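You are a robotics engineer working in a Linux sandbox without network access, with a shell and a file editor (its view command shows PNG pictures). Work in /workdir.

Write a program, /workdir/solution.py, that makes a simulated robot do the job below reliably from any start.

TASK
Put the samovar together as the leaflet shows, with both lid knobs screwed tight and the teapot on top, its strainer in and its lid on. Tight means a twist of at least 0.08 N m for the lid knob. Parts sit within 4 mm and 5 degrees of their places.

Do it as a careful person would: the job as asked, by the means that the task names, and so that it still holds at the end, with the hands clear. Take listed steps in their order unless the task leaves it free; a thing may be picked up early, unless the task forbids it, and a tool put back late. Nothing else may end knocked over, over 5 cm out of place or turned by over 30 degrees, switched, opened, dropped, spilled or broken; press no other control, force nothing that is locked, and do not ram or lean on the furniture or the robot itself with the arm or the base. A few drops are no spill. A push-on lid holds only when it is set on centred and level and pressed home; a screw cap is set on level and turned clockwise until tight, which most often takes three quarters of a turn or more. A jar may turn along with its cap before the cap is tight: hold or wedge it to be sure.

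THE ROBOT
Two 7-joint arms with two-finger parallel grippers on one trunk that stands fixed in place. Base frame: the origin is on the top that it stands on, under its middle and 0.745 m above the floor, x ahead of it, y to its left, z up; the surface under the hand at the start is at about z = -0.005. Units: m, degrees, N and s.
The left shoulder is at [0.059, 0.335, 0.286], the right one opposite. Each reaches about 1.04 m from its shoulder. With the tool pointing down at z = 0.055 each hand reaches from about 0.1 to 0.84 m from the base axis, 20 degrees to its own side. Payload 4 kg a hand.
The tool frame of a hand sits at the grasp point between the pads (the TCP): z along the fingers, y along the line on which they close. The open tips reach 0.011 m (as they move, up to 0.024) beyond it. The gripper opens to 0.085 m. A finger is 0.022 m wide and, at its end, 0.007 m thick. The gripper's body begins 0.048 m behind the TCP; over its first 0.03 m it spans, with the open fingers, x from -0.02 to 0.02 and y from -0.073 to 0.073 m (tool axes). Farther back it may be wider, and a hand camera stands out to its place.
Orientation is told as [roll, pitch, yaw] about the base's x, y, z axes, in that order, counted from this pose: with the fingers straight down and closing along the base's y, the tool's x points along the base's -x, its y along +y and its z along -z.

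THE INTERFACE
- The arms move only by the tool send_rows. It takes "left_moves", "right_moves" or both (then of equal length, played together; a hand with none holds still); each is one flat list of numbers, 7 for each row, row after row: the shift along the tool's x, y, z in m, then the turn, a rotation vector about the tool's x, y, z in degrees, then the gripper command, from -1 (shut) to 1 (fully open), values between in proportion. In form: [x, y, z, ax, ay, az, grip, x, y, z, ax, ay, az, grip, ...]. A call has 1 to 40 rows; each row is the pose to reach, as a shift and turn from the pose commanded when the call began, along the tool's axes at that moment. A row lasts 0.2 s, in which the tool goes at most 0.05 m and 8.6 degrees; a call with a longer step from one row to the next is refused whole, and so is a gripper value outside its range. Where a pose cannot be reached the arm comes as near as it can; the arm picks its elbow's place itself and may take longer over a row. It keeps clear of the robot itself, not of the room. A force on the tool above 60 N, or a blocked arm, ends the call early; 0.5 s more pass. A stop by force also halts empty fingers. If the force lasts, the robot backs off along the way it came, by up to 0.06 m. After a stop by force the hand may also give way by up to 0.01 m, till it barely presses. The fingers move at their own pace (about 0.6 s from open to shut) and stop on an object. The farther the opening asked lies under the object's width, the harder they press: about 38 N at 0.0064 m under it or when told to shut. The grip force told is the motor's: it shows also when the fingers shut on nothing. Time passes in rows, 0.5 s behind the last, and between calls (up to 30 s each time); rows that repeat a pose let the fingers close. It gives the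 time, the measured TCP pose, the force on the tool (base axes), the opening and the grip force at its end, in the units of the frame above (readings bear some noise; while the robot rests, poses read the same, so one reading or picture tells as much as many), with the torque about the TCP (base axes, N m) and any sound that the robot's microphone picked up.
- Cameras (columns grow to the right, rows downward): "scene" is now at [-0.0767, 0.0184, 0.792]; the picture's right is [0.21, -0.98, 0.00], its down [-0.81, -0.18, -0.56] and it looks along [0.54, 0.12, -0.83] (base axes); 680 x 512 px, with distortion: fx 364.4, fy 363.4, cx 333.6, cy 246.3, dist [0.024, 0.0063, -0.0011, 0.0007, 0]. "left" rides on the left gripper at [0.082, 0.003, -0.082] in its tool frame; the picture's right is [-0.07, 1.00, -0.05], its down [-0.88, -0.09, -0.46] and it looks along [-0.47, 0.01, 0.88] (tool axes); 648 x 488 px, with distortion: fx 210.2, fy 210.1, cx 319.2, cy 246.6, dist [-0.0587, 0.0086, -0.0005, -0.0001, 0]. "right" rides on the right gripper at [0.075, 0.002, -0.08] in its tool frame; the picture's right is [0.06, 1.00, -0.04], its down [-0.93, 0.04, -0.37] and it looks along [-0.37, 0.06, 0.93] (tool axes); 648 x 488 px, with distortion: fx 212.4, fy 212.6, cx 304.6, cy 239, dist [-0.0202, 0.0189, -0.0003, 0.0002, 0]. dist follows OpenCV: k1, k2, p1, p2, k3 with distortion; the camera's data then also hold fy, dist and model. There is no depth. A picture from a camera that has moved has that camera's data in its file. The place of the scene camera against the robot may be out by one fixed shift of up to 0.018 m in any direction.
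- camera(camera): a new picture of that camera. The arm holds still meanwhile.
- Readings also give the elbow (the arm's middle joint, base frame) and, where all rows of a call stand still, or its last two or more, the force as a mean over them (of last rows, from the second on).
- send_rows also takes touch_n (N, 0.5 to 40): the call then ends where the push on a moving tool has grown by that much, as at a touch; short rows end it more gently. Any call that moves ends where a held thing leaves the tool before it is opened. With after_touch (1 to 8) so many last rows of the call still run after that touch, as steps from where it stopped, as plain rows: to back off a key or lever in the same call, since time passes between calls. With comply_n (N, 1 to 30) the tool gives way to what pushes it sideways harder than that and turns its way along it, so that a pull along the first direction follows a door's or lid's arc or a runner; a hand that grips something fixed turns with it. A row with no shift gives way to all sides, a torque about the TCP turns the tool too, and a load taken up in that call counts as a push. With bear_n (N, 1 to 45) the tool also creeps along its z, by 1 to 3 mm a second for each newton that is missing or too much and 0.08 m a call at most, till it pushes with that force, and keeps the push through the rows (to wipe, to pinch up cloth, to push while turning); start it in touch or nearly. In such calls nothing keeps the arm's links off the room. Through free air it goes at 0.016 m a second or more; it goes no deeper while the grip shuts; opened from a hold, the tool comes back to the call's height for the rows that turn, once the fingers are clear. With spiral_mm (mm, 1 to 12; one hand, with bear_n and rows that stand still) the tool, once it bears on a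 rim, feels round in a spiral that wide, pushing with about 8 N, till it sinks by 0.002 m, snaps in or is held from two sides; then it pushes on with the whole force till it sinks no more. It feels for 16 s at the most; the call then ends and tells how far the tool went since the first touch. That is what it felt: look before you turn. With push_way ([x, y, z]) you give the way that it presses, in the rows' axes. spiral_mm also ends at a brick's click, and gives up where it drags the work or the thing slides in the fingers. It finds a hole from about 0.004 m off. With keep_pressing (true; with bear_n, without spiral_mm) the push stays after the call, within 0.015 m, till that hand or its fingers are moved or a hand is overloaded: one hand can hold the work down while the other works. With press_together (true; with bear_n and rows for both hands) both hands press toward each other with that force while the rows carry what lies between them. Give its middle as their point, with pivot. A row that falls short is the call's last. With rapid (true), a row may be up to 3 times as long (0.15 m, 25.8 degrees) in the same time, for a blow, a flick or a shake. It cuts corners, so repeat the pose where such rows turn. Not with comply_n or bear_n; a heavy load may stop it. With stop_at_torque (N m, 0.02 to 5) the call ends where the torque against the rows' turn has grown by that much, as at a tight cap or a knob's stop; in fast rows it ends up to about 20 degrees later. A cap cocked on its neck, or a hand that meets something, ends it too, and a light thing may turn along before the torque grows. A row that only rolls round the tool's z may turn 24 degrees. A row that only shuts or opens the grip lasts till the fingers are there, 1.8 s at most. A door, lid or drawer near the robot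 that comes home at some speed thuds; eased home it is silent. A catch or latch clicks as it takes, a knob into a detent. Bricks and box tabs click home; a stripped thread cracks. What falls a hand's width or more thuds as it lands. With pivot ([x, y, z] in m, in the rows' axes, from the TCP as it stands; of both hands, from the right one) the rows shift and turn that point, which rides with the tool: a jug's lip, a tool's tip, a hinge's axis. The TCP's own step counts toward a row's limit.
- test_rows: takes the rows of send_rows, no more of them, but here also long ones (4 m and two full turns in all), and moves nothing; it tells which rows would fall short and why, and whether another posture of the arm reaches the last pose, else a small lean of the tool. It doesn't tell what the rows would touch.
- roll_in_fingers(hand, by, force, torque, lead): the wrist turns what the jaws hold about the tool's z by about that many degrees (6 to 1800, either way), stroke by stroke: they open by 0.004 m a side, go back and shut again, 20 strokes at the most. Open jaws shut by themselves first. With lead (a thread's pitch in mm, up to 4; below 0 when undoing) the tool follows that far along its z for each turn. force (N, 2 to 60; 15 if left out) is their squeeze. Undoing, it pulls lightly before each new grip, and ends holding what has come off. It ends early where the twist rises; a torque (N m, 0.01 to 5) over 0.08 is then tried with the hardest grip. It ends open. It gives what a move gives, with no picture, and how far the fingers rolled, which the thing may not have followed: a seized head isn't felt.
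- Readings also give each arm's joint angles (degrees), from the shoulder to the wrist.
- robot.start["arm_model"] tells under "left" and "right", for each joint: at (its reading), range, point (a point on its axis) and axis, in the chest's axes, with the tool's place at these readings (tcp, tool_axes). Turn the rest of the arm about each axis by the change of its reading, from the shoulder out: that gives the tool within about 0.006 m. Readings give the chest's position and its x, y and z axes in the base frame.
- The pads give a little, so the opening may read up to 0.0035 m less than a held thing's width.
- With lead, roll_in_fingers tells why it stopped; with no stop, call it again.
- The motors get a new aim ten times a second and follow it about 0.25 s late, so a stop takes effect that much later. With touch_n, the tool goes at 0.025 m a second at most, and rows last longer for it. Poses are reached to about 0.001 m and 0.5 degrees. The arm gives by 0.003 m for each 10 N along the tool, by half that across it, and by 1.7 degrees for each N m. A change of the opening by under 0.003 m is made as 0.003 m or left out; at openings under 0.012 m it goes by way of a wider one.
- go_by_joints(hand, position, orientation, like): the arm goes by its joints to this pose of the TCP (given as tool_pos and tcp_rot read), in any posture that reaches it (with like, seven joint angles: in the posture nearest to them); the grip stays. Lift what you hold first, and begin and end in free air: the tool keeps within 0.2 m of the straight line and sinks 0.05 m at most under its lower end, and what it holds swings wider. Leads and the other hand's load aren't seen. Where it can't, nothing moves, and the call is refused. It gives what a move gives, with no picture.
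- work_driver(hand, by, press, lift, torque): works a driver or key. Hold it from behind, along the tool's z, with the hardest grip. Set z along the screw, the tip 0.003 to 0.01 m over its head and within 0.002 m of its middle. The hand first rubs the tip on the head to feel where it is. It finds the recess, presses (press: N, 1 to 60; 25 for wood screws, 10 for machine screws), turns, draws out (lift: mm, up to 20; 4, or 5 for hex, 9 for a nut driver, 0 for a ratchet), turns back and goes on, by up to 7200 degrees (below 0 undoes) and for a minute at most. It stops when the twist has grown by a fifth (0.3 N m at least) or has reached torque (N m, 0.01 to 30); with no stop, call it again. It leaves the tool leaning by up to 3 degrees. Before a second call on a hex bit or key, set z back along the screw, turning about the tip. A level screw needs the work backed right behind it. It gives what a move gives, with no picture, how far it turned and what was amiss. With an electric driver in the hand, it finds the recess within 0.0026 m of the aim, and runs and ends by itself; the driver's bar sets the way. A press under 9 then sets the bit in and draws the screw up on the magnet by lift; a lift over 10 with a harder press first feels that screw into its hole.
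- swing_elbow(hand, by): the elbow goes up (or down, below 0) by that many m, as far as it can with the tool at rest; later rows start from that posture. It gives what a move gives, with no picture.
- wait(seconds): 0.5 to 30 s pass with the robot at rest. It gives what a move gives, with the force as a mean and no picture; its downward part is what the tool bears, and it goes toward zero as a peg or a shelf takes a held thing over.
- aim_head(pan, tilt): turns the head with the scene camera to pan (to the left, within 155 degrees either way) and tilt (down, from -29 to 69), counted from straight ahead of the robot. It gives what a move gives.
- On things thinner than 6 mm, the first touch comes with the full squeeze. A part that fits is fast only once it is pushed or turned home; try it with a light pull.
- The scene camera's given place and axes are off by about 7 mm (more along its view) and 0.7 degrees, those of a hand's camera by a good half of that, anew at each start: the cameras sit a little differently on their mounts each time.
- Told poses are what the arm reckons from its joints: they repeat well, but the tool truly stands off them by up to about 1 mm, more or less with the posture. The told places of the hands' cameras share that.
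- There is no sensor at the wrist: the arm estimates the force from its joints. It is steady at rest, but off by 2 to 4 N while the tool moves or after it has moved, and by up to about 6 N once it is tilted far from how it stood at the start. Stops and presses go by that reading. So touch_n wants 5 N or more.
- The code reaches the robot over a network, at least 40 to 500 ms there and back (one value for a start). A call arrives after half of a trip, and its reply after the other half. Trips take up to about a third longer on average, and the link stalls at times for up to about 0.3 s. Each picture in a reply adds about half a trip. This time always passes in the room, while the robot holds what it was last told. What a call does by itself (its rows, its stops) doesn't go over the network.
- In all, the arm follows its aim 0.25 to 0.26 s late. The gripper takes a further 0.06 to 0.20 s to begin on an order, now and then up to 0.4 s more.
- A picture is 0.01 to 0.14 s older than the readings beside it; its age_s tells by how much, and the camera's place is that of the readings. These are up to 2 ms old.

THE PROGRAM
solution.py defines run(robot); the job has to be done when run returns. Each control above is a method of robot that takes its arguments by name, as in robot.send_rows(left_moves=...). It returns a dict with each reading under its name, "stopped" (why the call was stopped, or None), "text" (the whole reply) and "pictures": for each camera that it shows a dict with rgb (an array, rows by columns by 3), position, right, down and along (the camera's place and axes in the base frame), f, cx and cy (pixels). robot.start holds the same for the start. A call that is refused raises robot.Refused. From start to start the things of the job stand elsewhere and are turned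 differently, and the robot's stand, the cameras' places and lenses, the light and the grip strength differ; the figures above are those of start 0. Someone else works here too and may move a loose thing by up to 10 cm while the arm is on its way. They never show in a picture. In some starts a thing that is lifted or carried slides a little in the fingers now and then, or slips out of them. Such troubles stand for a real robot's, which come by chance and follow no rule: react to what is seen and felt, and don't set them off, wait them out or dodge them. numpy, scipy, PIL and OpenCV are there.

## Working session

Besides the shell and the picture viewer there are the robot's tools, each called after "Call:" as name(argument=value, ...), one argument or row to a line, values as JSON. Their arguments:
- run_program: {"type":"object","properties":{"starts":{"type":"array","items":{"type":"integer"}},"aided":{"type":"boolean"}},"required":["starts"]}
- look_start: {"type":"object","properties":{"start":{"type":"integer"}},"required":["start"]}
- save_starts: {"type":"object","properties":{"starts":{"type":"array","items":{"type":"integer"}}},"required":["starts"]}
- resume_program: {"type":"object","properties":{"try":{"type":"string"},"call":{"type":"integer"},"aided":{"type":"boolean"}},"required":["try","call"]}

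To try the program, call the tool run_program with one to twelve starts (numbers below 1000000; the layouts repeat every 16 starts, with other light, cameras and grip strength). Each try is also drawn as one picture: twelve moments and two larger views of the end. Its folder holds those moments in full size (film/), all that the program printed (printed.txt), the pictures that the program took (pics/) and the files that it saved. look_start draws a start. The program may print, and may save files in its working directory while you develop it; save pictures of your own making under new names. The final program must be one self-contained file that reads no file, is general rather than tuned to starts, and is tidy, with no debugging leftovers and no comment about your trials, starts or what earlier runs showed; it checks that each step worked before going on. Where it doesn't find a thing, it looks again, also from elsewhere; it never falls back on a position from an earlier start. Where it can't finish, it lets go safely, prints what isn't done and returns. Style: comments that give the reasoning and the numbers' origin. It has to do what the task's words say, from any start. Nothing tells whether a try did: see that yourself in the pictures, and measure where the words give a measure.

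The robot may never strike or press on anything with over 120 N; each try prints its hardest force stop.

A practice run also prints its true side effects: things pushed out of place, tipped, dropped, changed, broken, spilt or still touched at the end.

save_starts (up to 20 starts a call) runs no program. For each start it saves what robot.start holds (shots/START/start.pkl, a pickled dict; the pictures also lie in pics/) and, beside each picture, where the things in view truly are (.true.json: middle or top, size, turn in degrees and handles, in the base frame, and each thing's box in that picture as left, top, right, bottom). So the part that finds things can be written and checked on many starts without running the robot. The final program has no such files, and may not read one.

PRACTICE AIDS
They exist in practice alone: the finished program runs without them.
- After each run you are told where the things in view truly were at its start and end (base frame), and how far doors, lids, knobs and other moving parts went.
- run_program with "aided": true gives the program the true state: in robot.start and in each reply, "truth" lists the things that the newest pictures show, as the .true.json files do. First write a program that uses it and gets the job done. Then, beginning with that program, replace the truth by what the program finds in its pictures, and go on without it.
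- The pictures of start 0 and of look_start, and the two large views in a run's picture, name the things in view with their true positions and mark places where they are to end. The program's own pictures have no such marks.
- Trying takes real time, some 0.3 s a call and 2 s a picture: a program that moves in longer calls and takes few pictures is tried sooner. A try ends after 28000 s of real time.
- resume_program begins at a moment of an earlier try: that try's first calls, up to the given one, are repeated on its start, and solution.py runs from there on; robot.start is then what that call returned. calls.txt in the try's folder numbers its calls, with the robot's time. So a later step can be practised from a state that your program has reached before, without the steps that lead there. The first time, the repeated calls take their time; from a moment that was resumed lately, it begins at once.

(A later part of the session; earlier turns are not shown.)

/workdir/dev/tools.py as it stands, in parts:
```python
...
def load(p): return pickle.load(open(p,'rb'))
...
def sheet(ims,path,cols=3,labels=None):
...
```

View /workdir/tmp/a.png

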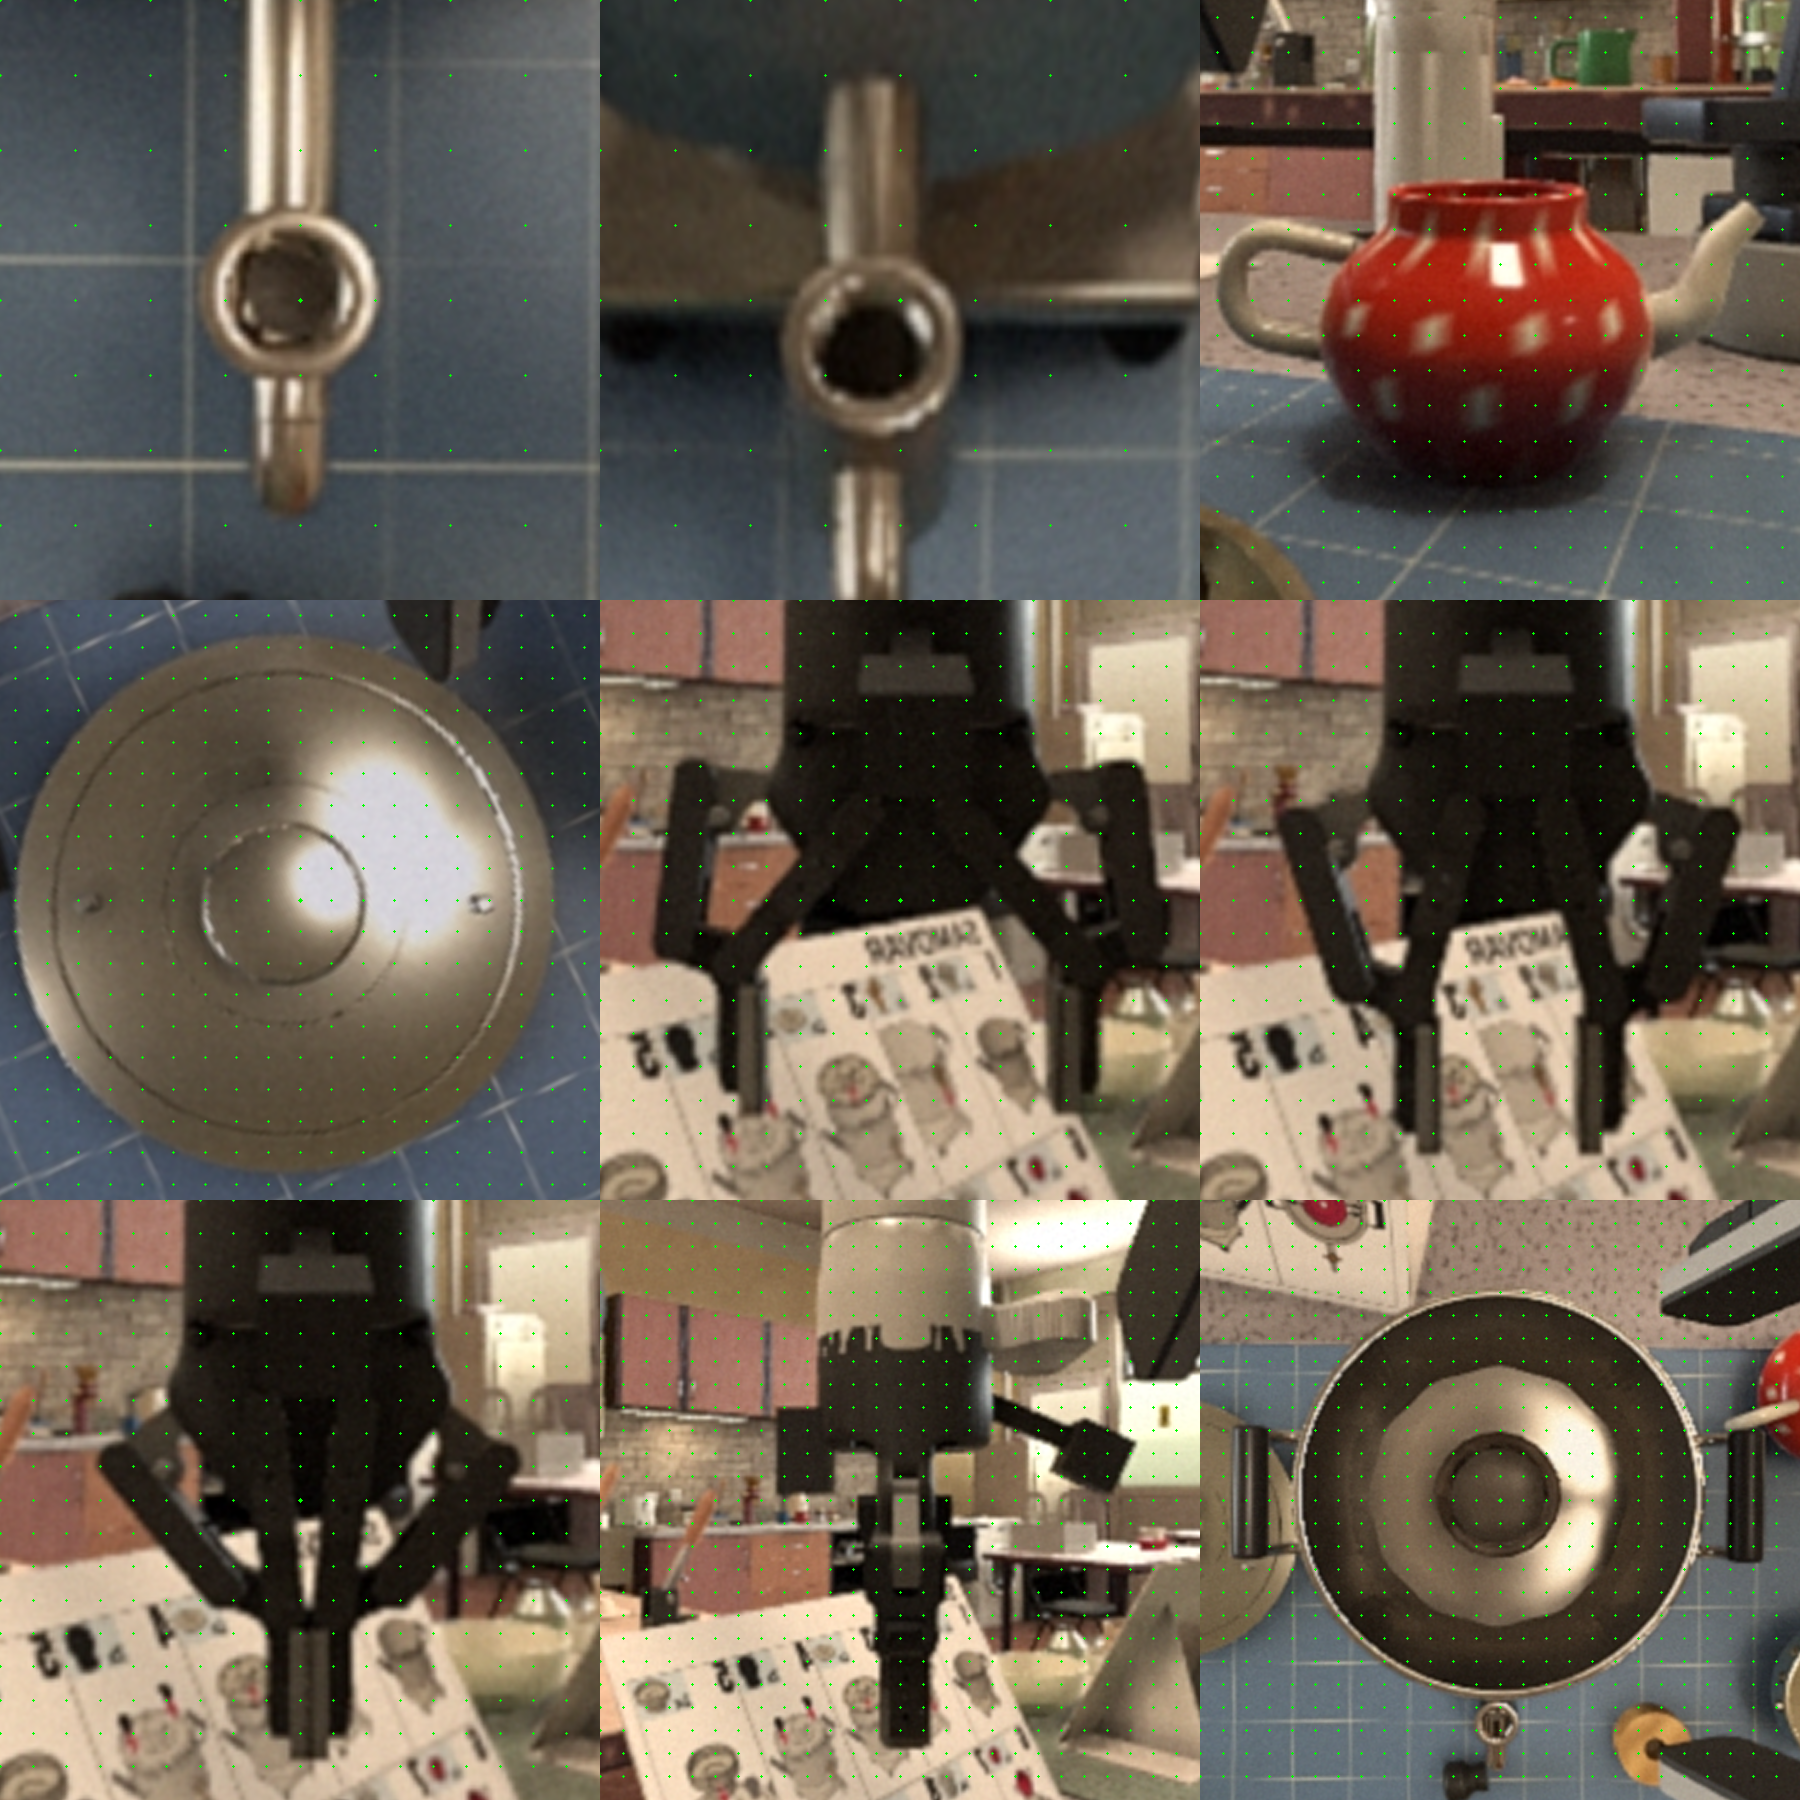

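```bash
cd /workdir && cat > src/10_geometry.py <<'EOF'
import math

import cv2
import numpy as np
from scipy import ndimage
from scipy.optimize import least_squares
from scipy.spatial.transform import Rotation


class Trouble(Exception):
    """A step did not go as planned; the text says what was seen or felt."""


# --------------------------------------------------------------------------------------
# Geometry. Lengths are in m, angles in degrees, and a pose is a 4 x 4 matrix.
# --------------------------------------------------------------------------------------

UP = np.array([0.0, 0.0, 1.0])
FINGERS_DOWN = np.diag([-1.0, 1.0, -1.0, 1.0])  # the tool at roll, pitch and yaw 0


def unit(v):
    return np.asarray(v, float) / (np.linalg.norm(v, axis=-1, keepdims=True) + 1e-12)


def wrap(angle, period=360.0):
    return (angle + period / 2) % period - period / 2


def heading(v):
    return math.degrees(math.atan2(v[1], v[0]))


def angle_between(a, b):
    return math.degrees(math.acos(np.clip(unit(a) @ unit(b), -1, 1)))


def shift(x=0.0, y=0.0, z=0.0):
    pose = np.eye(4)
    pose[:3, 3] = x, y, z
    return pose


def turn(x=0.0, y=0.0, z=0.0):
    """The turn by a rotation vector."""
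    pose = np.eye(4)
    pose[:3, :3] = cv2.Rodrigues(np.radians([x, y, z]))[0]
    return pose


def turn_of(pose):
    return Rotation.from_matrix(pose[:3, :3]).as_rotvec(degrees=True)


def inverse(pose):
    out = np.eye(4)
    out[:3, :3] = pose[:3, :3].T
    out[:3, 3] = -pose[:3, :3].T @ pose[:3, 3]
    return out


def carry(pose, points):
    return np.asarray(points, float) @ pose[:3, :3].T + pose[:3, 3]


def moved_to(pose, place):
    out = pose.copy()
    out[:3, 3] = place
    return out


def swing(a, b):
    """The shortest turn that takes direction a to direction b."""
    axis = np.cross(a, b)
    if np.linalg.norm(axis) < 1e-9:
        axis = np.cross(a, np.eye(3)[np.argmin(np.abs(a))])
    return turn(*unit(axis) * angle_between(a, b))


def distance(a, b):
    return float(np.linalg.norm(a[:3, 3] - b[:3, 3]))


def tilt_of(pose):
    return angle_between(pose[:3, 2], UP)


def circle(radius, z=0.0, count=24):
    a = np.arange(count) * 2 * np.pi / count
    return np.stack([radius * np.cos(a), radius * np.sin(a), np.full(count, z)], 1)


def between(a, b, step, step_turn=7.5):
    """Poses from a (left out) to b, in steps no longer than those given."""
    rotation = turn_of(inverse(a) @ b)
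    count = max(1, math.ceil(max(distance(a, b) / step, np.linalg.norm(rotation) / step_turn)))
    return [moved_to(a @ turn(*rotation * s), a[:3, 3] * (1 - s) + b[:3, 3] * s)
            for s in np.arange(1, count + 1) / count]


class Solids:
    """Boxes and cylinders that the hands and their loads keep away from."""

    def __init__(self, solids):
        self.into = np.array([inverse(pose) for pose, _, _ in solids], np.float32)
        self.half = np.array([half for _, half, _ in solids], np.float32)
        self.round = np.array([is_round for _, _, is_round in solids])

    def gaps(self, points, which=slice(None)):
        into, half = self.into[which], self.half[which, None]
        local = points.astype(np.float32) @ into[:, :3, :3].transpose(0, 2, 1) + into[:, None, :3, 3]
        out = np.abs(local) - half
        is_round = self.round[which]
        out[is_round, :, 0] = np.hypot(local[is_round, :, 0], local[is_round, :, 1]) - half[is_round, :, 0]
        out[is_round, :, 1] = -1
        return np.linalg.norm(np.maximum(out, 0), axis=2) + np.minimum(out.max(2), 0)

    def gap(self, points):
        """The least distance from the points to any solid (below 0: inside); exact up to 6 cm."""
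        middle = points.mean(0, keepdims=True)
        near = self.gaps(middle)[:, 0] < np.linalg.norm(points - middle, axis=1).max() + 0.06
        return min(0.06, float(self.gaps(points, near).min())) if near.any() else 0.06


def box(x, y, z):
    """A box, given by its two bounds along each axis."""
    bounds = np.array([x, y, z], float)
    return shift(*bounds.mean(1)), np.abs(bounds[:, 1] - bounds[:, 0]) / 2, False


def cylinder(radius, z0, z1, x=0.0, y=0.0):
    return shift(x, y, (z0 + z1) / 2), np.array([radius, radius, abs(z1 - z0) / 2]), True


def placed(pose, solids):
    return [(pose @ own, half, is_round) for own, half, is_round in solids]


def skin(solids, spacing):
    """Points on the surfaces of solids."""
    points = []
    for pose, half, is_round in solids:
        ticks = [np.linspace(-h, h, math.ceil(2 * h / spacing) + 1) for h in half]
        if is_round:
            count = max(8, math.ceil(2 * np.pi * half[0] / spacing))
            local = np.vstack([circle(half[0], z, count) for z in ticks[2]])
        else:
            local = np.stack(np.meshgrid(*ticks), -1).reshape(-1, 3)
            local = local[(np.abs(local) >= half - 1e-9).any(1)]
        points.append(carry(pose, local))
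    return np.vstack(points)


EOF
cat > src/30_arm.py <<'EOF'
# --------------------------------------------------------------------------------------
# The arms
# --------------------------------------------------------------------------------------

OPEN = 0.085


def tip_reach(opening):
    """How far the finger tips stand beyond the TCP: 11 mm open, 24 mm shut, on a 57 mm link's arc."""
    return 0.024 - 0.0572 + math.sqrt(0.0572 ** 2 - (min(opening, OPEN) / 2 - 0.006) ** 2)


def finger_solids(opening):
    """Pads, finger backs and links, in the tool frame, as one hand's camera shows the other hand."""
    tip, y = tip_reach(opening), opening / 2
    solids = []
    for side in (-1, 1):
        solids += [box((-0.011, 0.011), (side * y, side * (y + 0.0075)), (tip - 0.038, tip)),
                   box((-0.009, 0.009), (side * (y + 0.007), side * (y + 0.014)), (tip - 0.038, tip - 0.007)),
                   box((-0.015, 0.015), (side * y, side * (y + 0.019)), (tip - 0.045, tip - 0.038)),
                   box((-0.02, 0.02), (side * y, side * (y + 0.032)), (tip - 0.058, tip - 0.046)),
                   box((-0.02, 0.02), (side * y / 2, side * min(y + 0.048, 0.073)), (tip - 0.075, tip - 0.058))]
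    return solids + [box((-0.02, 0.02), (-0.07, 0.07), (-0.093, tip - 0.075))]


# The palm, the plug box behind it, the hand camera, the wrist's housing and the wrist.
HAND_SOLIDS = [box((-0.032, 0.032), (-0.04, 0.04), (-0.09, -0.058)),
               cylinder(0.04, -0.15, -0.09),
               box((-0.054, -0.03), (-0.02, 0.02), (-0.122, -0.082)),
               box((0.064, 0.108), (-0.02, 0.02), (-0.12, -0.077)),
               box((0.04, 0.088), (-0.047, 0.047), (-0.175, -0.135)),
               cylinder(0.042, -0.35, -0.15)]


@functools.lru_cache(maxsize=None)
def hand_points(opening):
    return np.vstack([skin(finger_solids(opening), 0.011), skin(HAND_SOLIDS, 0.025)])


class Arm:
    """One arm: its reach, its readings and its moves."""

    def __init__(self, robot, name):
        self.robot, self.name = robot, name
        model = robot.start["arm_model"][name]
        points = np.array(model["point"])
        self.shoulder = np.array([*points[0, :2], points[1, 2]]) + robot.start["chest position"]
        self.upper = np.linalg.norm(points[3] - points[1])
        self.fore = np.linalg.norm(points[5] - points[3])
        self.hand = np.linalg.norm(points[5] - model["tcp"])
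        # The two arms are mirror images: their rolling joints count the other way round.
        self.signs = np.array([-1, 1, 1, 1, 1, 1, 1] if name == "left" else [1, 1, -1, 1, -1, 1, -1])
        self.asked = OPEN  # the opening last commanded
        self.held = None  # the thing in the fingers,
        self.hold = None  # and its pose in the tool frame
        self.read(robot.start)
        self.aim = self.pose  # the pose last commanded, from which rows are counted

    def read(self, reply):
        self.reply = reply
        self.pose = shift(*reply[self.name + "_tool_pos"])
        self.pose[:3, :3] = Rotation.from_euler("xyz", reply[self.name + "_tcp_rot"], degrees=True).as_matrix()
        self.pose = self.pose @ FINGERS_DOWN
        self.force = np.array(reply[self.name + "_force"])
        self.torque = np.array(reply[self.name + "_ft_torque"])
        self.opening = reply[self.name + "_gripper_width"]
        self.joints = np.array(reply[self.name + "_joint angles"])
        return reply

    def posture(self, tool):
        """The joint angles that reach a pose with the elbow straight up, or None if out of reach."""
        wrist = tool[:3, 3] - self.hand * tool[:3, 2] - self.shoulder
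        a, b, d = self.upper, self.fore, np.linalg.norm(wrist)
        if not abs(a - b) < d < a + b:
            return None
        pan = heading(wrist)
        bend = math.degrees(math.acos((d * d - a * a - b * b) / (2 * a * b)))
        lean = math.degrees(math.acos(wrist[2] / d) - math.acos((a * a + d * d - b * b) / (2 * a * d)))
        m = (turn(z=pan) @ turn(y=lean + bend))[:3, :3].T @ tool[:3, :3] * [-1, -1, 1]
        return np.array([pan, lean, 0, bend, heading(m[:, 2]), math.degrees(math.acos(np.clip(m[2, 2], -1, 1))),
                         heading([-m[2, 0], m[2, 1]])])

    def ease(self, tool):
        """Degrees left before a joint's stop, a stretched elbow or a straight wrist (below 0: none)."""
        q = self.posture(tool)
        if q is None:
            return -90.0
        return min(125 - abs(q[0]), q[3] - 16, 143 - q[3], 125 - abs(q[4]), q[5] - 12, 115 - q[5], 165 - abs(q[6]))

    def within_reach(self, tool):
        """The pose, drawn level toward the shoulder or pushed from it till elbow and wrist allow it."""
        for _ in range(60):
            out = (tool[:3, 3] - self.hand * tool[:3, 2] - self.shoulder) * [1, 1, 0]
            q = self.posture(tool)
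            cramped = np.linalg.norm(out) < 0.17 or (q is not None and q[3] > 142)
            if not cramped and q is not None and q[3] > 17 and q[5] < 114:
                break
            tool = shift(*unit(out) * (0.005 if cramped else -0.005)) @ tool
        return tool

    def points(self, opening=None):
        """Points on the hand and on what it holds, in the tool frame."""
        points = hand_points(round(self.opening if opening is None else opening, 3))
        return points if self.held is None else np.vstack([points, carry(self.hold, self.held.kind.skin)])

    def command(self, control, **arguments):
        """Calls a control that moves the arm by itself; later rows count from where it ended."""
        try:
            self.read(getattr(self.robot, control)(hand=self.name, **arguments))
        except self.robot.Refused as refusal:
            raise Trouble(f"{control} was refused: {refusal}") from refusal
        self.aim = self.pose
        return self.reply

    def play(self, poses, opening=None, **options):
        """Sends poses as rows. Returns why the arm was stopped, or None."""
        if opening is not None:
            self.asked = float(np.clip(opening, 0, OPEN))
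        poses = list(poses)
        while poses:
            # A call takes 40 rows, and a rotation vector only names turns under half a circle.
            back, rows = inverse(self.aim), []
            while poses and len(rows) < 40 and (not rows or np.linalg.norm(rows[-1][3:6]) < 150):
                self.aim = poses.pop(0)
                step = back @ self.aim
                rows.append([*step[:3, 3], *turn_of(step), 2 * self.asked / OPEN - 1])
            try:
                self.read(self.robot.send_rows(**{self.name + "_moves": np.ravel(rows).tolist()}, **options))
            except self.robot.Refused as refusal:
                self.aim = inverse(back)
                raise Trouble(f"a move was refused: {refusal}") from refusal
            short = distance(self.pose, self.aim) > 0.012
            yields = "bear_n" in options or "comply_n" in options
            if self.reply["stopped"] or short or yields:
                self.aim = self.pose
            if self.reply["stopped"] or (short and not yields):
                return self.reply["stopped"] or "the arm fell short"
        return None

    def go(self, tool, step=0.03, opening=None, **options):
        """A straight move through free air."""
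        stopped = self.play(between(self.aim, tool, step), opening, **options)
        if stopped:
            raise Trouble(f"the {self.name} arm stopped: {stopped}")

    def grip(self, opening):
        self.play([self.aim] * 2, opening)

    def routes(self, start, goal):
        """Ways from one pose to another: up, across and down, the lowest first."""
        def split(tool):
            lean = swing(-UP, tool[:3, 2])
            return turn_of(lean), heading((lean.T @ tool @ FINGERS_DOWN)[:, 0])

        (lean0, yaw0), (lean1, yaw1) = split(start), split(goal)
        spin = wrap(yaw1 - yaw0)
        ends = [(tool[:3, 3] - self.shoulder) * [1, 1, 0] for tool in (start, goal)]
        low = max(start[2, 3], goal[2, 3])
        for height in np.arange(low, max(low, 0.48) + 0.001, 0.03):
            for by, round_shoulder in itertools.product((spin, spin - math.copysign(360, spin)), (False, True)):
                count = math.ceil(max(distance(start, goal) / 0.03, math.hypot(by, *(lean1 - lean0)) / 7.4, 1))
                across = []
                for s in np.linspace(0, 1, count + 1):
                    out = ends[0] * (1 - s) + ends[1] * s
                    if round_shoulder:
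                        out = unit(out) * np.interp(s, [0, 1], np.linalg.norm(ends, axis=1))
                    across.append(shift(*(self.shoulder + out)[:2], height) @ turn(*lean0 * (1 - s) + lean1 * s)
                                  @ turn(z=yaw0 + by * s) @ FINGERS_DOWN)
                rise = between(start, across[0], 0.03) if height > start[2, 3] else []
                fall = between(across[-1], goal, 0.03) if height > goal[2, 3] else []
                yield [self.within_reach(tool) for tool in (rise + across[1:] + fall)[:-1]] + [goal]

    def route(self, goal, solids, points):
        """The lowest way that the joints can follow and that keeps 25 mm from everything.

        Next to its ends it may be as near to things as the ends are themselves.
        """
        start = self.aim
        at_ends = [(end, solids.gap(carry(end, points))) for end in (start, goal)]
        least_ease = min(0.0, self.ease(start), self.ease(goal)) - 3
        for way in self.routes(start, goal):
            if any(self.ease(tool) < least_ease or self.posture(tool) is None for tool in way):
                continue
            if np.abs(np.diff([self.posture(tool) for tool in way], axis=0)).max(initial=0) > 45:
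                continue
            if all(solids.gap(carry(tool, points))
                   > min(0.025, *(gap - 0.003 + 0.1 * distance(tool, end) for end, gap in at_ends))
                   for tool in sorted(way, key=lambda t: distance(t, way[len(way) // 2]))):
                return way
        raise Trouble(f"the {self.name} arm has no free way to {np.round(goal[:3, 3], 2)}")

    def travel(self, goal, solids, opening=None):
        """Goes to a pose round whatever stands in the way."""
        points = self.points() if opening is None else np.vstack([self.points(), self.points(opening)])
        rows, last = [], self.aim
        for tool in self.route(goal, solids, points):
            rows += between(last, tool, 0.045, 8.4)
            last = tool
        stopped = self.play(rows, opening)
        if stopped:
            raise Trouble(f"the {self.name} arm stopped: {stopped}")


EOF
sed -i 's/^import math$/import functools\nimport itertools\nimport math/' src/10_geometry.py
cat > dev/tmp_parts.py <<'EOF'
import pickle, time
np.set_printoptions(precision=4, suppress=True)
class Kind:
    def __init__(s,name,solids): s.name=name; s.solids=solids; s.skin=skin(solids,0.012)
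KINDS={k.name:k for k in [
 Kind('samovar body',[cylinder(0.088,0,0.16),box((-0.12,0.12),(-0.032,0.032),(0.11,0.16)),box((-0.065,0.065),(-0.065,0.065),(0,0.02)),box((-0.012,0.012),(-0.158,0),(0.05,0.10))]),
 Kind('samovar lid',[cylinder(0.088,0,0.014),cylinder(0.024,0,0.036)]),
 Kind('samovar crown',[cylinder(0.028,0,0.02),cylinder(0.047,0.02,0.05)]),
 Kind('dotted teapot',[cylinder(0.046,0,0.06),cylinder(0.028,0,0.072),box((-0.078,0.078),(-0.008,0.008),(0.02,0.068))]),
 Kind('tea strainer',[cylinder(0.027,0,0.039)]),
 Kind('teapot lid',[cylinder(0.028,0,0.015),cylinder(0.007,0,0.029)]),
 Kind('lid knob',[cylinder(0.0125,0,0.03)]),
 Kind('wooden block',[cylinder(0.025,0,0.02)]),
 Kind('tap handle',[cylinder(0.0105,0,0.025),box((-0.019,0.019),(-0.004,0.004),(0.025,0.064))]),
 Kind('blue board',[box((-0.36,0.36),(-0.165,0.165),(0,0.009)),box((-2,2),(-2,2),(-0.1,0))]),
 Kind('samovar leaflet',placed(shift(0,-0.0965,0)@turn(x=-25),[box((-0.21,0.21),(0,0.1),(0,0.3))])),
]}
class Thing:
    def __init__(s,t):
        s.kind=KINDS[t['name']]; s.t=t
        s.pose=shift(*t['centre'])@turn(z=t['yaw'])@turn(x=t['tilt'])@shift(z=-t['size'][2]/2)
        if t['name']=='samovar body': s.pose=s.pose@shift(y=0.0355)
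def say(s,tag=''):
    r=s.reply; n=s.name; print(tag,n,'t',r['t'],r[n+'_tool_pos'],r[n+'_tcp_rot'],'F',r[n+'_force'],'T',r[n+'_ft_torque'],'w',r[n+'_gripper_width'],r[n+'_finger_force'],'q',np.round(r[n+'_joint angles']).astype(int),r['stopped'],{k:v for k,v in r.items() if not k.startswith(('left','right','chest','head','t','pictures','stopped'))})
def snap(a,tag,cam=None):
    rep=a.robot.camera(camera=cam or a.name); c=dict(rep['pictures'][cam or a.name]); c['truth']=rep.get('truth'); c['cam']=cam or a.name
    c['read']={k:v for k,v in a.reply.items() if k not in('pictures','truth')}
    pickle.dump(c,open(f'{tag}.pkl','wb')); return c
def tru(c,name): return [(t['centre'],t['yaw'],t['tilt'],t['foot_top_z']) for t in c['truth'] if t['name']==name]
EOF
cat > dev/e4.py <<'EOF'
def run(robot):
    arms=[Arm(robot,'left'),Arm(robot,'right')]; L,R=arms
    W=[Thing(t) for t in robot.start['truth'] if t['name'] in KINDS]
    get=lambda n:[t for t in W if t.kind.name==n]
    def sol(*ex): return Solids([s for t in W if t not in ex for s in placed(t.pose,t.kind.solids)]+[cylinder(0.05,0,0.35,0.06,0.33),cylinder(0.05,0,0.35,0.06,-0.33),box((-0.15,0.085),(-0.05,0.05),(0,0.13)),box((-0.15,0.0),(-0.05,0.05),(0,0.9))])
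    def park(a):
        s=1 if a is L else -1
        a.travel(shift(0.3,0.58*s,0.40)@turn(z=-90*s)@FINGERS_DOWN,sol(),OPEN); say(a,'park')
    park(L); park(R)
    body=get('samovar body')[0]; B=body.pose
    def grasps(z,w,yaws,tilts=(0,10,-10,20,-20),r=0):
        return [(turn(z=y)@shift(0,r,z)@turn(y=t)@FINGERS_DOWN@shift(z=0.006-tip_reach(w)),abs(t)) for y in yaws for t in tilts]
    def choose(th,gs,targets,wo,wr,ex=()):
        best=None; S=sol(th); S2=sol(th,*ex)
        for a in arms:
            for g,c in gs:
                T=th.pose@g; e=min(a.ease(T),a.ease(T@shift(z=-0.05)))
                if e<0: continue
                gap=S.gap(carry(T,hand_points(wo)))
                if gap<0.001: continue
                for tg in targets:
                    P=tg@g; e2=min(a.ease(P),a.ease(shift(z=0.05)@P))
                    if e2<0: continue
                    sc=min(e,e2,30)-c
                    if best and sc+10<=best[0]: continue
                    g2=S2.gap(carry(P,hand_points(wr)))
                    if g2<0.001: continue
                    sc+=min(gap,g2,0.01)*1000
                    if best is None or sc>best[0]: best=(sc,a,g,tg,gap,g2)
        print('choose',th.kind.name,best[0],best[1].name,best[4:]); return best[1:4]
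    last=[None]
    def pick(th,a,g,wo,tag):
        if last[0] and last[0] is not a: park(last[0])
        last[0]=a
        T=th.pose@g
        a.travel(T@shift(z=-0.05),sol(),wo); say(a,'pre'); c=snap(a,tag+'_pre')
        ts=[Thing(t) for t in c['truth'] if t['name']==th.kind.name]
        n=min(ts,key=lambda t:np.linalg.norm(np.array(t.t['centre'])-th.t['centre']))
        d=np.array(n.t['centre'])-th.t['centre']
        if np.linalg.norm(d)>0.0005:
            print('moved',d); th.pose=shift(*d)@th.pose; T=th.pose@g; a.travel(T@shift(z=-0.05),sol(),wo)
        a.go(T,0.01); snap(a,tag+'_at'); a.grip(0); say(a,'grip'); a.held=th; a.hold=inverse(g)
        a.go(shift(z=0.04)@T,0.01); say(a,'lift'); c=snap(a,tag+'_lift'); print(tru(c,th.kind.name))
    def put(th,a,g,tg,up,wr,tag,release=True):
        P=tg@g
        a.travel(shift(z=up)@P,sol(th)); say(a,'over'); c=snap(a,tag+'_over'); print(tru(c,th.kind.name),(a.pose@a.hold)[:3,3])
        a.play(between(a.aim,shift(z=-0.02)@P,0.002),touch_n=7); say(a,'touch'); print('rel body',(inverse(B)@a.pose@a.hold)[:3,3])
        c=snap(a,tag+'_down'); print(tru(c,th.kind.name))
        if not release: return
        a.grip(wr); say(a,'open'); a.held=None; th.pose=tg
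        a.go(a.aim@shift(z=-0.05),0.01); c=snap(a,tag+'_done'); print(tru(c,th.kind.name),tru(c,'samovar body'))
    print('body',B[:3,3])
    th=get('tap handle')[0]; a,g,tg=choose(th,grasps(0.048,0.007,(0,180)),[B@shift(0,-0.12,0.08)@turn(z=y) for y in (0,180)],0.03,0.018)
    pick(th,a,g,0.03,'tap'); put(th,a,g,tg,0.03,0.018,'tap')
    th=get('samovar lid')[0]; a,g,tg=choose(th,grasps(0.026,0.048,range(0,360,15)),[B@shift(z=0.155)@turn(z=y) for y in (0,180)],0.07,0.06)
    pick(th,a,g,0.07,'lid'); put(th,a,g,tg,0.02,0.06,'lid')
    th=get('samovar crown')[0]; a,g,tg=choose(th,grasps(0.043,0.003,range(0,360,15),r=0.045),[B@shift(z=0.17)@turn(z=y) for y in range(0,360,30)],0.025,0.02)
    pick(th,a,g,0.025,'crown'); put(th,a,g,tg,0.03,0.02,'crown')
    th=get('dotted teapot')[0]; a,g,tg=choose(th,grasps(0.068,0.056,range(0,360,15)),[B@shift(z=0.205)],0.075,0.07)
    pick(th,a,g,0.075,'pot'); put(th,a,g,tg,0.03,0.07,'pot'); pot=th
    th=get('tea strainer')[0]; a,g,tg=choose(th,grasps(0.0375,0.054,range(0,360,15)),[B@shift(z=0.245)@turn(z=y) for y in range(0,360,30)],0.075,0.07,(pot,))
    pick(th,a,g,0.075,'str'); put(th,a,g,tg,0.045,0.07,'str')
    th=get('teapot lid')[0]; a,g,tg=choose(th,grasps(0.025,0.014,range(0,360,15)),[B@shift(z=0.28)@turn(z=y) for y in range(0,360,30)],0.035,0.03)
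    pick(th,a,g,0.035,'tlid'); put(th,a,g,tg,0.02,0.03,'tlid')
    park(a); snap(a,'end','scene')
EOF
cat src/10_geometry.py src/30_arm.py dev/tmp_parts.py dev/e4.py > solution.py
```

```text
(no output)
```

Call:
run_program(
  starts=[14],
  aided=true,
)

```text
start 14: the program crashed; ended at 176 s after 76 calls; force stops 0; side effects: none; picture: runs/007_start14/film.png
truly, at the start (base frame, m): tap handle middle [0.588, 0.079, 0.035], turned -134.0 degrees; samovar lid middle [0.547, -0.178, 0.021], turned 95.0 degrees; samovar crown middle [0.252, 0.196, 0.028], turned 56.0 degrees; dotted teapot middle [0.161, 0.109, 0.039], turned -47.0 degrees; tea strainer middle [0.738, -0.11, 0.022], turned -179.0 degrees; teapot lid middle [0.19, 0.314, 0.017], turned -145.0 degrees; lid knob middle [0.472, 0.167, 0.015], turned 4.0 degrees; lid knob middle [0.555, 0.103, 0.015], turned -164.0 degrees; samovar body middle [0.399, 0.019, 0.083], turned 139.0 degrees; wooden block middle [0.405, 0.185, 0.013], turned -131.0 degrees; blue board middle [0.415, 0.037, -0.002], turned 139.0 degrees; samovar leaflet middle [0.461, -0.414, 0.127], turned 147.0 degrees
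truly, at the end (base frame, m): tap handle middle [0.455, 0.083, 0.107], turned 139.0 degrees; samovar lid middle [0.376, -0.008, 0.174], turned 139.0 degrees; samovar crown middle [0.377, -0.008, 0.191], turned 139.0 degrees; dotted teapot middle [0.375, -0.008, 0.236], turned 139.0 degrees; tea strainer middle [0.375, -0.008, 0.261], turned 169.0 degrees; teapot lid middle [0.19, 0.314, 0.017], turned -145.0 degrees; lid knob middle [0.472, 0.167, 0.015], turned 4.0 degrees; lid knob middle [0.555, 0.103, 0.015], turned -164.0 degrees; samovar body middle [0.399, 0.019, 0.083], turned 139.0 degrees; blue board middle [0.415, 0.037, -0.002], turned 139.0 degrees; wooden block middle [0.405, 0.185, 0.013], turned -131.0 degrees
03, 0.163])]
choose tea strainer 30.0 right (0.035058654844760895, 0.05852381885051727)
pre right t 148.7 [0.727, -0.1098, 0.1025] [0.1, 10.2, -178.8] F [-1.2, -1.4, -0.7] T [0.1, -0.31, 0.08] w 0.0747 0.1 q [ 13  59 -17  52  21  62 -28] None {}
grip right t 154.2 [0.7354, -0.1093, 0.0538] [0.1, 10.1, -178.8] F [-1.2, -0.4, -0.9] T [-0.08, -0.25, 0.06] w 0.0532 41.9 q [ 13  63 -16  51  21  58 -28] None {}
lift right t 155.9 [0.735, -0.1093, 0.0939] [0.0, 10.1, -178.9] F [-1.0, -0.6, 0.0] T [-0.05, -0.18, 0.09] w 0.0532 41.7 q [ 13  60 -17  49  20  63 -28] None {}
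[([0.738, -0.109, 0.063], -179.0, 0, [0.043, 0.082])]
over right t 162.9 [0.3724, -0.0073, 0.344] [-0.1, 10.1, 169.3] F [-1.2, -1.3, 0.1] T [0.02, -0.16, 0.05] w 0.0532 41.9 q [ 36  17 -22  82  16  79 -70] None {}
[([0.375, -0.008, 0.313], 169.0, 0, [0.293, 0.333])] [ 0.3749 -0.0077  0.2927]
touch right t 170.4 [0.373, -0.0074, 0.2932] [-0.2, 10.0, 169.3] F [-0.8, -0.4, 0.1] T [0.01, -0.07, 0.01] w 0.0532 42.0 q [ 36  18 -21  90  17  70 -72] stopped in row 30 (right hand): the force on the tool changed by as much as was asked; the commanded pose now lies on the row's line, as far along as the tool got {}
rel body [0.0003 0.0001 0.2389]
[([0.375, -0.008, 0.262], 169.0, 0, [0.242, 0.282])]
open right t 172.7 [0.373, -0.0073, 0.2931] [-0.2, 10.0, 169.3] F [-0.5, -0.3, -0.6] T [-0.02, -0.07, 0.01] w 0.0705 0.0 q [ 36  18 -21  90  17  70 -72] None {}
[([0.375, -0.008, 0.261], 169.0, 0, [0.242, 0.281])] [([0.399, 0.019, 0.083], 139.0, 0, [0.003, 0.163])]
choose teapot lid 34.68618155932985 right (0.020159214735031128, 0.015703724697232246)
Traceback (most recent call last):
  File "solution.py", line 451, in run
    pick(th,a,g,0.035,'tlid'); put(th,a,g,tg,0.02,0.03,'tlid')
    ~~~~^^^^^^^^^^^^^^^^^^^^^
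  File "solution.py", line 423, in pick
    a.travel(T@shift(z=-0.05),sol(),wo); say(a,'pre'); c=snap(a,tag+'_pre')
    ~~~~~~~~^^^^^^^^^^^^^^^^^^^^^^^^^^^
  File "solution.py", line 351, in travel
    for tool in self.route(goal, solids, points):
                ~~~~~~~~~~^^^^^^^^^^^^^^^^^^^^^^
  File "solution.py", line 345, in route
    raise Trouble(f"the {self.name} arm has no free way to {np.round(goal[:3, 3], 2)}")
<run_path>.Trouble: the right arm has no free way to [0.19 0.31 0.1 ]
```

```bash
cd /workdir; sed 's/stopped in row \([0-9]*\).*/STOP\1/; s/ None {}//' runs/007_start14/printed.txt | grep -vE "^(lift|open)" | cut -c1-190 | head -52; cd dev; python3 -c "
from tools import *
A='../runs/007_start14/'
names=[a+'_'+b for a in ['tap','lid','crown','pot','str'] for b in ['pre','over','done']]
sheet([load(A+n+'.pkl')['rgb'][90:430,60:590,::-1] for n in names],'../tmp/a.png',3,names)
"
```

```text
park left t 9.7 [0.2997, 0.5801, 0.4002] [-0.1, -0.1, -89.7] F [0.5, -1.6, 0.3] T [0.16, 0.11, -0.05] w 0.0853 0.0 q [-49   5  -3  85   0  91 -44]
park right t 19.3 [0.2994, -0.5807, 0.3995] [-0.2, -0.2, 89.7] F [-0.4, 0.6, 0.9] T [-0.25, -0.01, 0.07] w 0.0853 0.0 q [-28   4  20  86  -2  91 -42]
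body [ 0.3757 -0.0078  0.003 ]
choose tap handle 34.13583545014262 left (0.018734093755483627, 0.004135835450142622)
pre left t 26.6 [0.5876, 0.0792, 0.1189] [0.0, -0.1, -134.1] F [-1.6, -1.4, -1.4] T [0.28, -0.32, -0.01] w 0.03 0.1 q [ 10  51 -31  70  26  66 -88]
grip left t 31.4 [0.5875, 0.0792, 0.0686] [0.0, -0.1, -134.1] F [-1.4, -0.4, 0.2] T [0.14, -0.16, 0.01] w 0.006 40.5 q [ 11  54 -29  73  27  60 -89]
[([0.588, 0.079, 0.075], -134.0, 0, [0.043, 0.107])]
over left t 37.9 [0.4542, 0.0834, 0.1785] [-0.1, 0.1, 139.2] F [-0.6, 0.5, -1.9] T [-0.06, -0.34, 0.14] w 0.006 40.4 q [ -2  41 -57  93  37  67 -23]
[([0.454, 0.083, 0.146], 139.0, 0, [0.114, 0.178])] [0.4544 0.0834 0.1126]
touch left t 43.9 [0.4551, 0.0832, 0.1407] [-0.2, 0.0, 138.8] F [-0.7, -1.0, -0.3] T [0.36, -0.4, -0.02] w 0.006 40.7 q [  0  43 -54  96  39  62 -25] STOP23
rel body [-0.0002 -0.121   0.0718]
[([0.455, 0.083, 0.107], 139.0, 0, [0.075, 0.139])]
[([0.455, 0.083, 0.107], 139.0, 0, [0.075, 0.139])] [([0.399, 0.019, 0.083], 139.0, 0, [0.003, 0.163])]
choose samovar lid 40.0 right (0.02549046464264393, 0.01737253926694393)
park left t 55.2 [0.298, 0.5802, 0.3991] [0.0, -0.2, -89.5] F [-2.1, 1.3, -0.1] T [-0.13, -0.24, 0.11] w 0.0848 0.0 q [-70   6 -26  84   2  91 -46]
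pre right t 62.2 [0.5482, -0.1779, 0.0957] [-0.1, -0.1, 94.8] F [-0.2, -0.2, 0.0] T [-0.11, -0.15, 0.09] w 0.0705 0.0 q [  15   40   -3   90    2   50 -104]
grip right t 67.3 [0.5478, -0.1778, 0.0453] [-0.1, -0.1, 94.8] F [-1.1, -0.2, -0.5] T [-0.18, -0.55, 0.09] w 0.0475 41.7 q [  15   45   -3   92    3   43 -105]
[([0.547, -0.178, 0.061], 95.0, 0, [0.043, 0.079])]
over right t 74.2 [0.3765, -0.0073, 0.2201] [-0.3, 0.2, 138.8] F [-1.6, 0.9, -1.8] T [-0.33, -0.27, 0.04] w 0.0475 41.8 q [ 34  25 -17  92   8  63 -94]
[([0.376, -0.008, 0.196], 139.0, 0, [0.177, 0.214])] [ 0.3767 -0.0072  0.179 ]
touch right t 78.4 [0.3765, -0.0077, 0.1983] [-0.2, 0.1, 138.7] F [-1.4, -1.9, -2.2] T [0.12, -0.28, 0.15] w 0.0475 41.1 q [ 34  26 -16  95   8  60 -94] STOP13
rel body [-0.0006 -0.0007  0.1542]
[([0.376, -0.008, 0.174], 139.0, 0, [0.156, 0.192])]
[([0.376, -0.007, 0.174], 139.0, 0, [0.156, 0.192])] [([0.399, 0.019, 0.083], 139.0, 0, [0.003, 0.163])]
choose samovar crown 40.0 right (0.012939373031258583, 0.01634194143116474)
pre right t 87.5 [0.2364, 0.153, 0.1136] [0.0, 0.0, 161.3] F [-0.8, -0.5, -0.7] T [-0.05, -0.07, 0.02] w 0.0253 0.0 q [  58   41  -20   88   16   54 -102]
grip right t 92.3 [0.2366, 0.1529, 0.0641] [-0.1, 0.0, 161.2] F [0.8, -0.4, 0.6] T [-0.12, -0.03, 0.04] w 0.0045 38.9 q [  59   45  -19   90   18   47 -103]
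[([0.251, 0.193, 0.068], 56.0, 0, [0.043, 0.093])]
over right t 99.8 [0.4158, -0.0275, 0.2635] [0.0, -0.1, -115.8] F [-0.6, 0.2, -1.8] T [-0.23, -0.23, 0.13] w 0.0045 38.8 q [ 15  29 -41  84  20  75   7]
[([0.376, -0.008, 0.228], 139.0, 0, [0.203, 0.253])] [ 0.3752 -0.008   0.2027]
touch right t 105.7 [0.4165, -0.0277, 0.2271] [-0.1, 0.0, -115.8] F [-0.1, -1.2, 0.1] T [-0.01, 0.01, 0.09] w 0.0045 39.1 q [ 15  31 -40  88  21  69   6] STOP22
rel body [-0.0003  0.0001  0.1634]
[([0.377, -0.008, 0.191], 139.0, 0, [0.166, 0.216])]
[([0.377, -0.008, 0.191], 139.0, 0, [0.166, 0.216])] [([0.399, 0.019, 0.083], 139.0, 0, [0.003, 0.163])]
choose dotted teapot 39.45744836722116 right (0.02285880409181118, 0.05049644410610199)
pre right t 115.3 [0.161, 0.1095, 0.1339] [-0.1, -0.3, -47.2] F [-0.2, -1.2, -0.3] T [0.0, -0.01, 0.14] w 0.0752 0.1 q [ 45  41 -51  99  37  59  23]
grip right t 120.6 [0.1608, 0.1093, 0.0842] [0.0, -0.2, -47.2] F [-1.0, 0.2, 0.4] T [-0.26, -0.18, 0.08] w 0.0553 42.5 q [ 48  45 -47 102  42  52  19]
[([0.16, 0.109, 0.079], -47.0, 0, [0.043, 0.115])]
over right t 132.1 [0.3756, -0.0073, 0.319] [0.0, 0.1, 139.3] F [-1.2, -1.4, -2.4] T [0.03, -0.29, 0.11] w 0.0553 41.7 q [ 33  21 -19  80   7  80 -92]
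[([0.375, -0.008, 0.274], 139.0, 0, [0.238, 0.311])] [ 0.3757 -0.0074  0.2374]
touch right t 138.3 [0.3756, -0.0073, 0.2814] [0.0, 0.1, 138.9] F [-1.3, -0.5, -1.9] T [-0.05, -0.34, 0.17] w 0.0553 41.7 q [ 33  22 -18  85   7  74 -93] STOP23
rel body [ 0.0003 -0.0003  0.1968]
[([0.375, -0.007, 0.236], 139.0, 0, [0.2, 0.272])]
[([0.375, -0.008, 0.236], 139.0, 0, [0.2, 0.272])] [([0.399, 0.019, 0.083], 139.0, 0, [0.003, 0.163])]
choose tea strainer 30.0 right (0.035058654844760895, 0.05852381885051727)
pre right t 148.7 [0.727, -0.1098, 0.1025] [0.1, 10.2, -178.8] F [-1.2, -1.4, -0.7] T [0.1, -0.31, 0.08] w 0.0747 0.1 q [ 13  59 -17  52  21  62 -28]
grip right t 154.2 [0.7354, -0.1093, 0.0538] [0.1, 10.1, -178.8] F [-1.2, -0.4, -0.9] T [-0.08, -0.25, 0.06] w 0.0532 41.9 q [ 13  63 -16  51  21  58 -28]
[([0.738, -0.109, 0.063], -179.0, 0, [0.043, 0.082])]
over right t 162.9 [0.3724, -0.0073, 0.344] [-0.1, 10.1, 169.3] F [-1.2, -1.3, 0.1] T [0.02, -0.16, 0.05] w 0.0532 41.9 q [ 36  17 -22  82  16  79 -70]
[([0.375, -0.008, 0.313], 169.0, 0, [0.293, 0.333])] [ 0.3749 -0.0077  0.2927]
touch right t 170.4 [0.373, -0.0074, 0.2932] [-0.2, 10.0, 169.3] F [-0.8, -0.4, 0.1] T [0.01, -0.07, 0.01] w 0.0532 42.0 q [ 36  18 -21  90  17  70 -72] STOP30
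rel body [0.0003 0.0001 0.2389]
```

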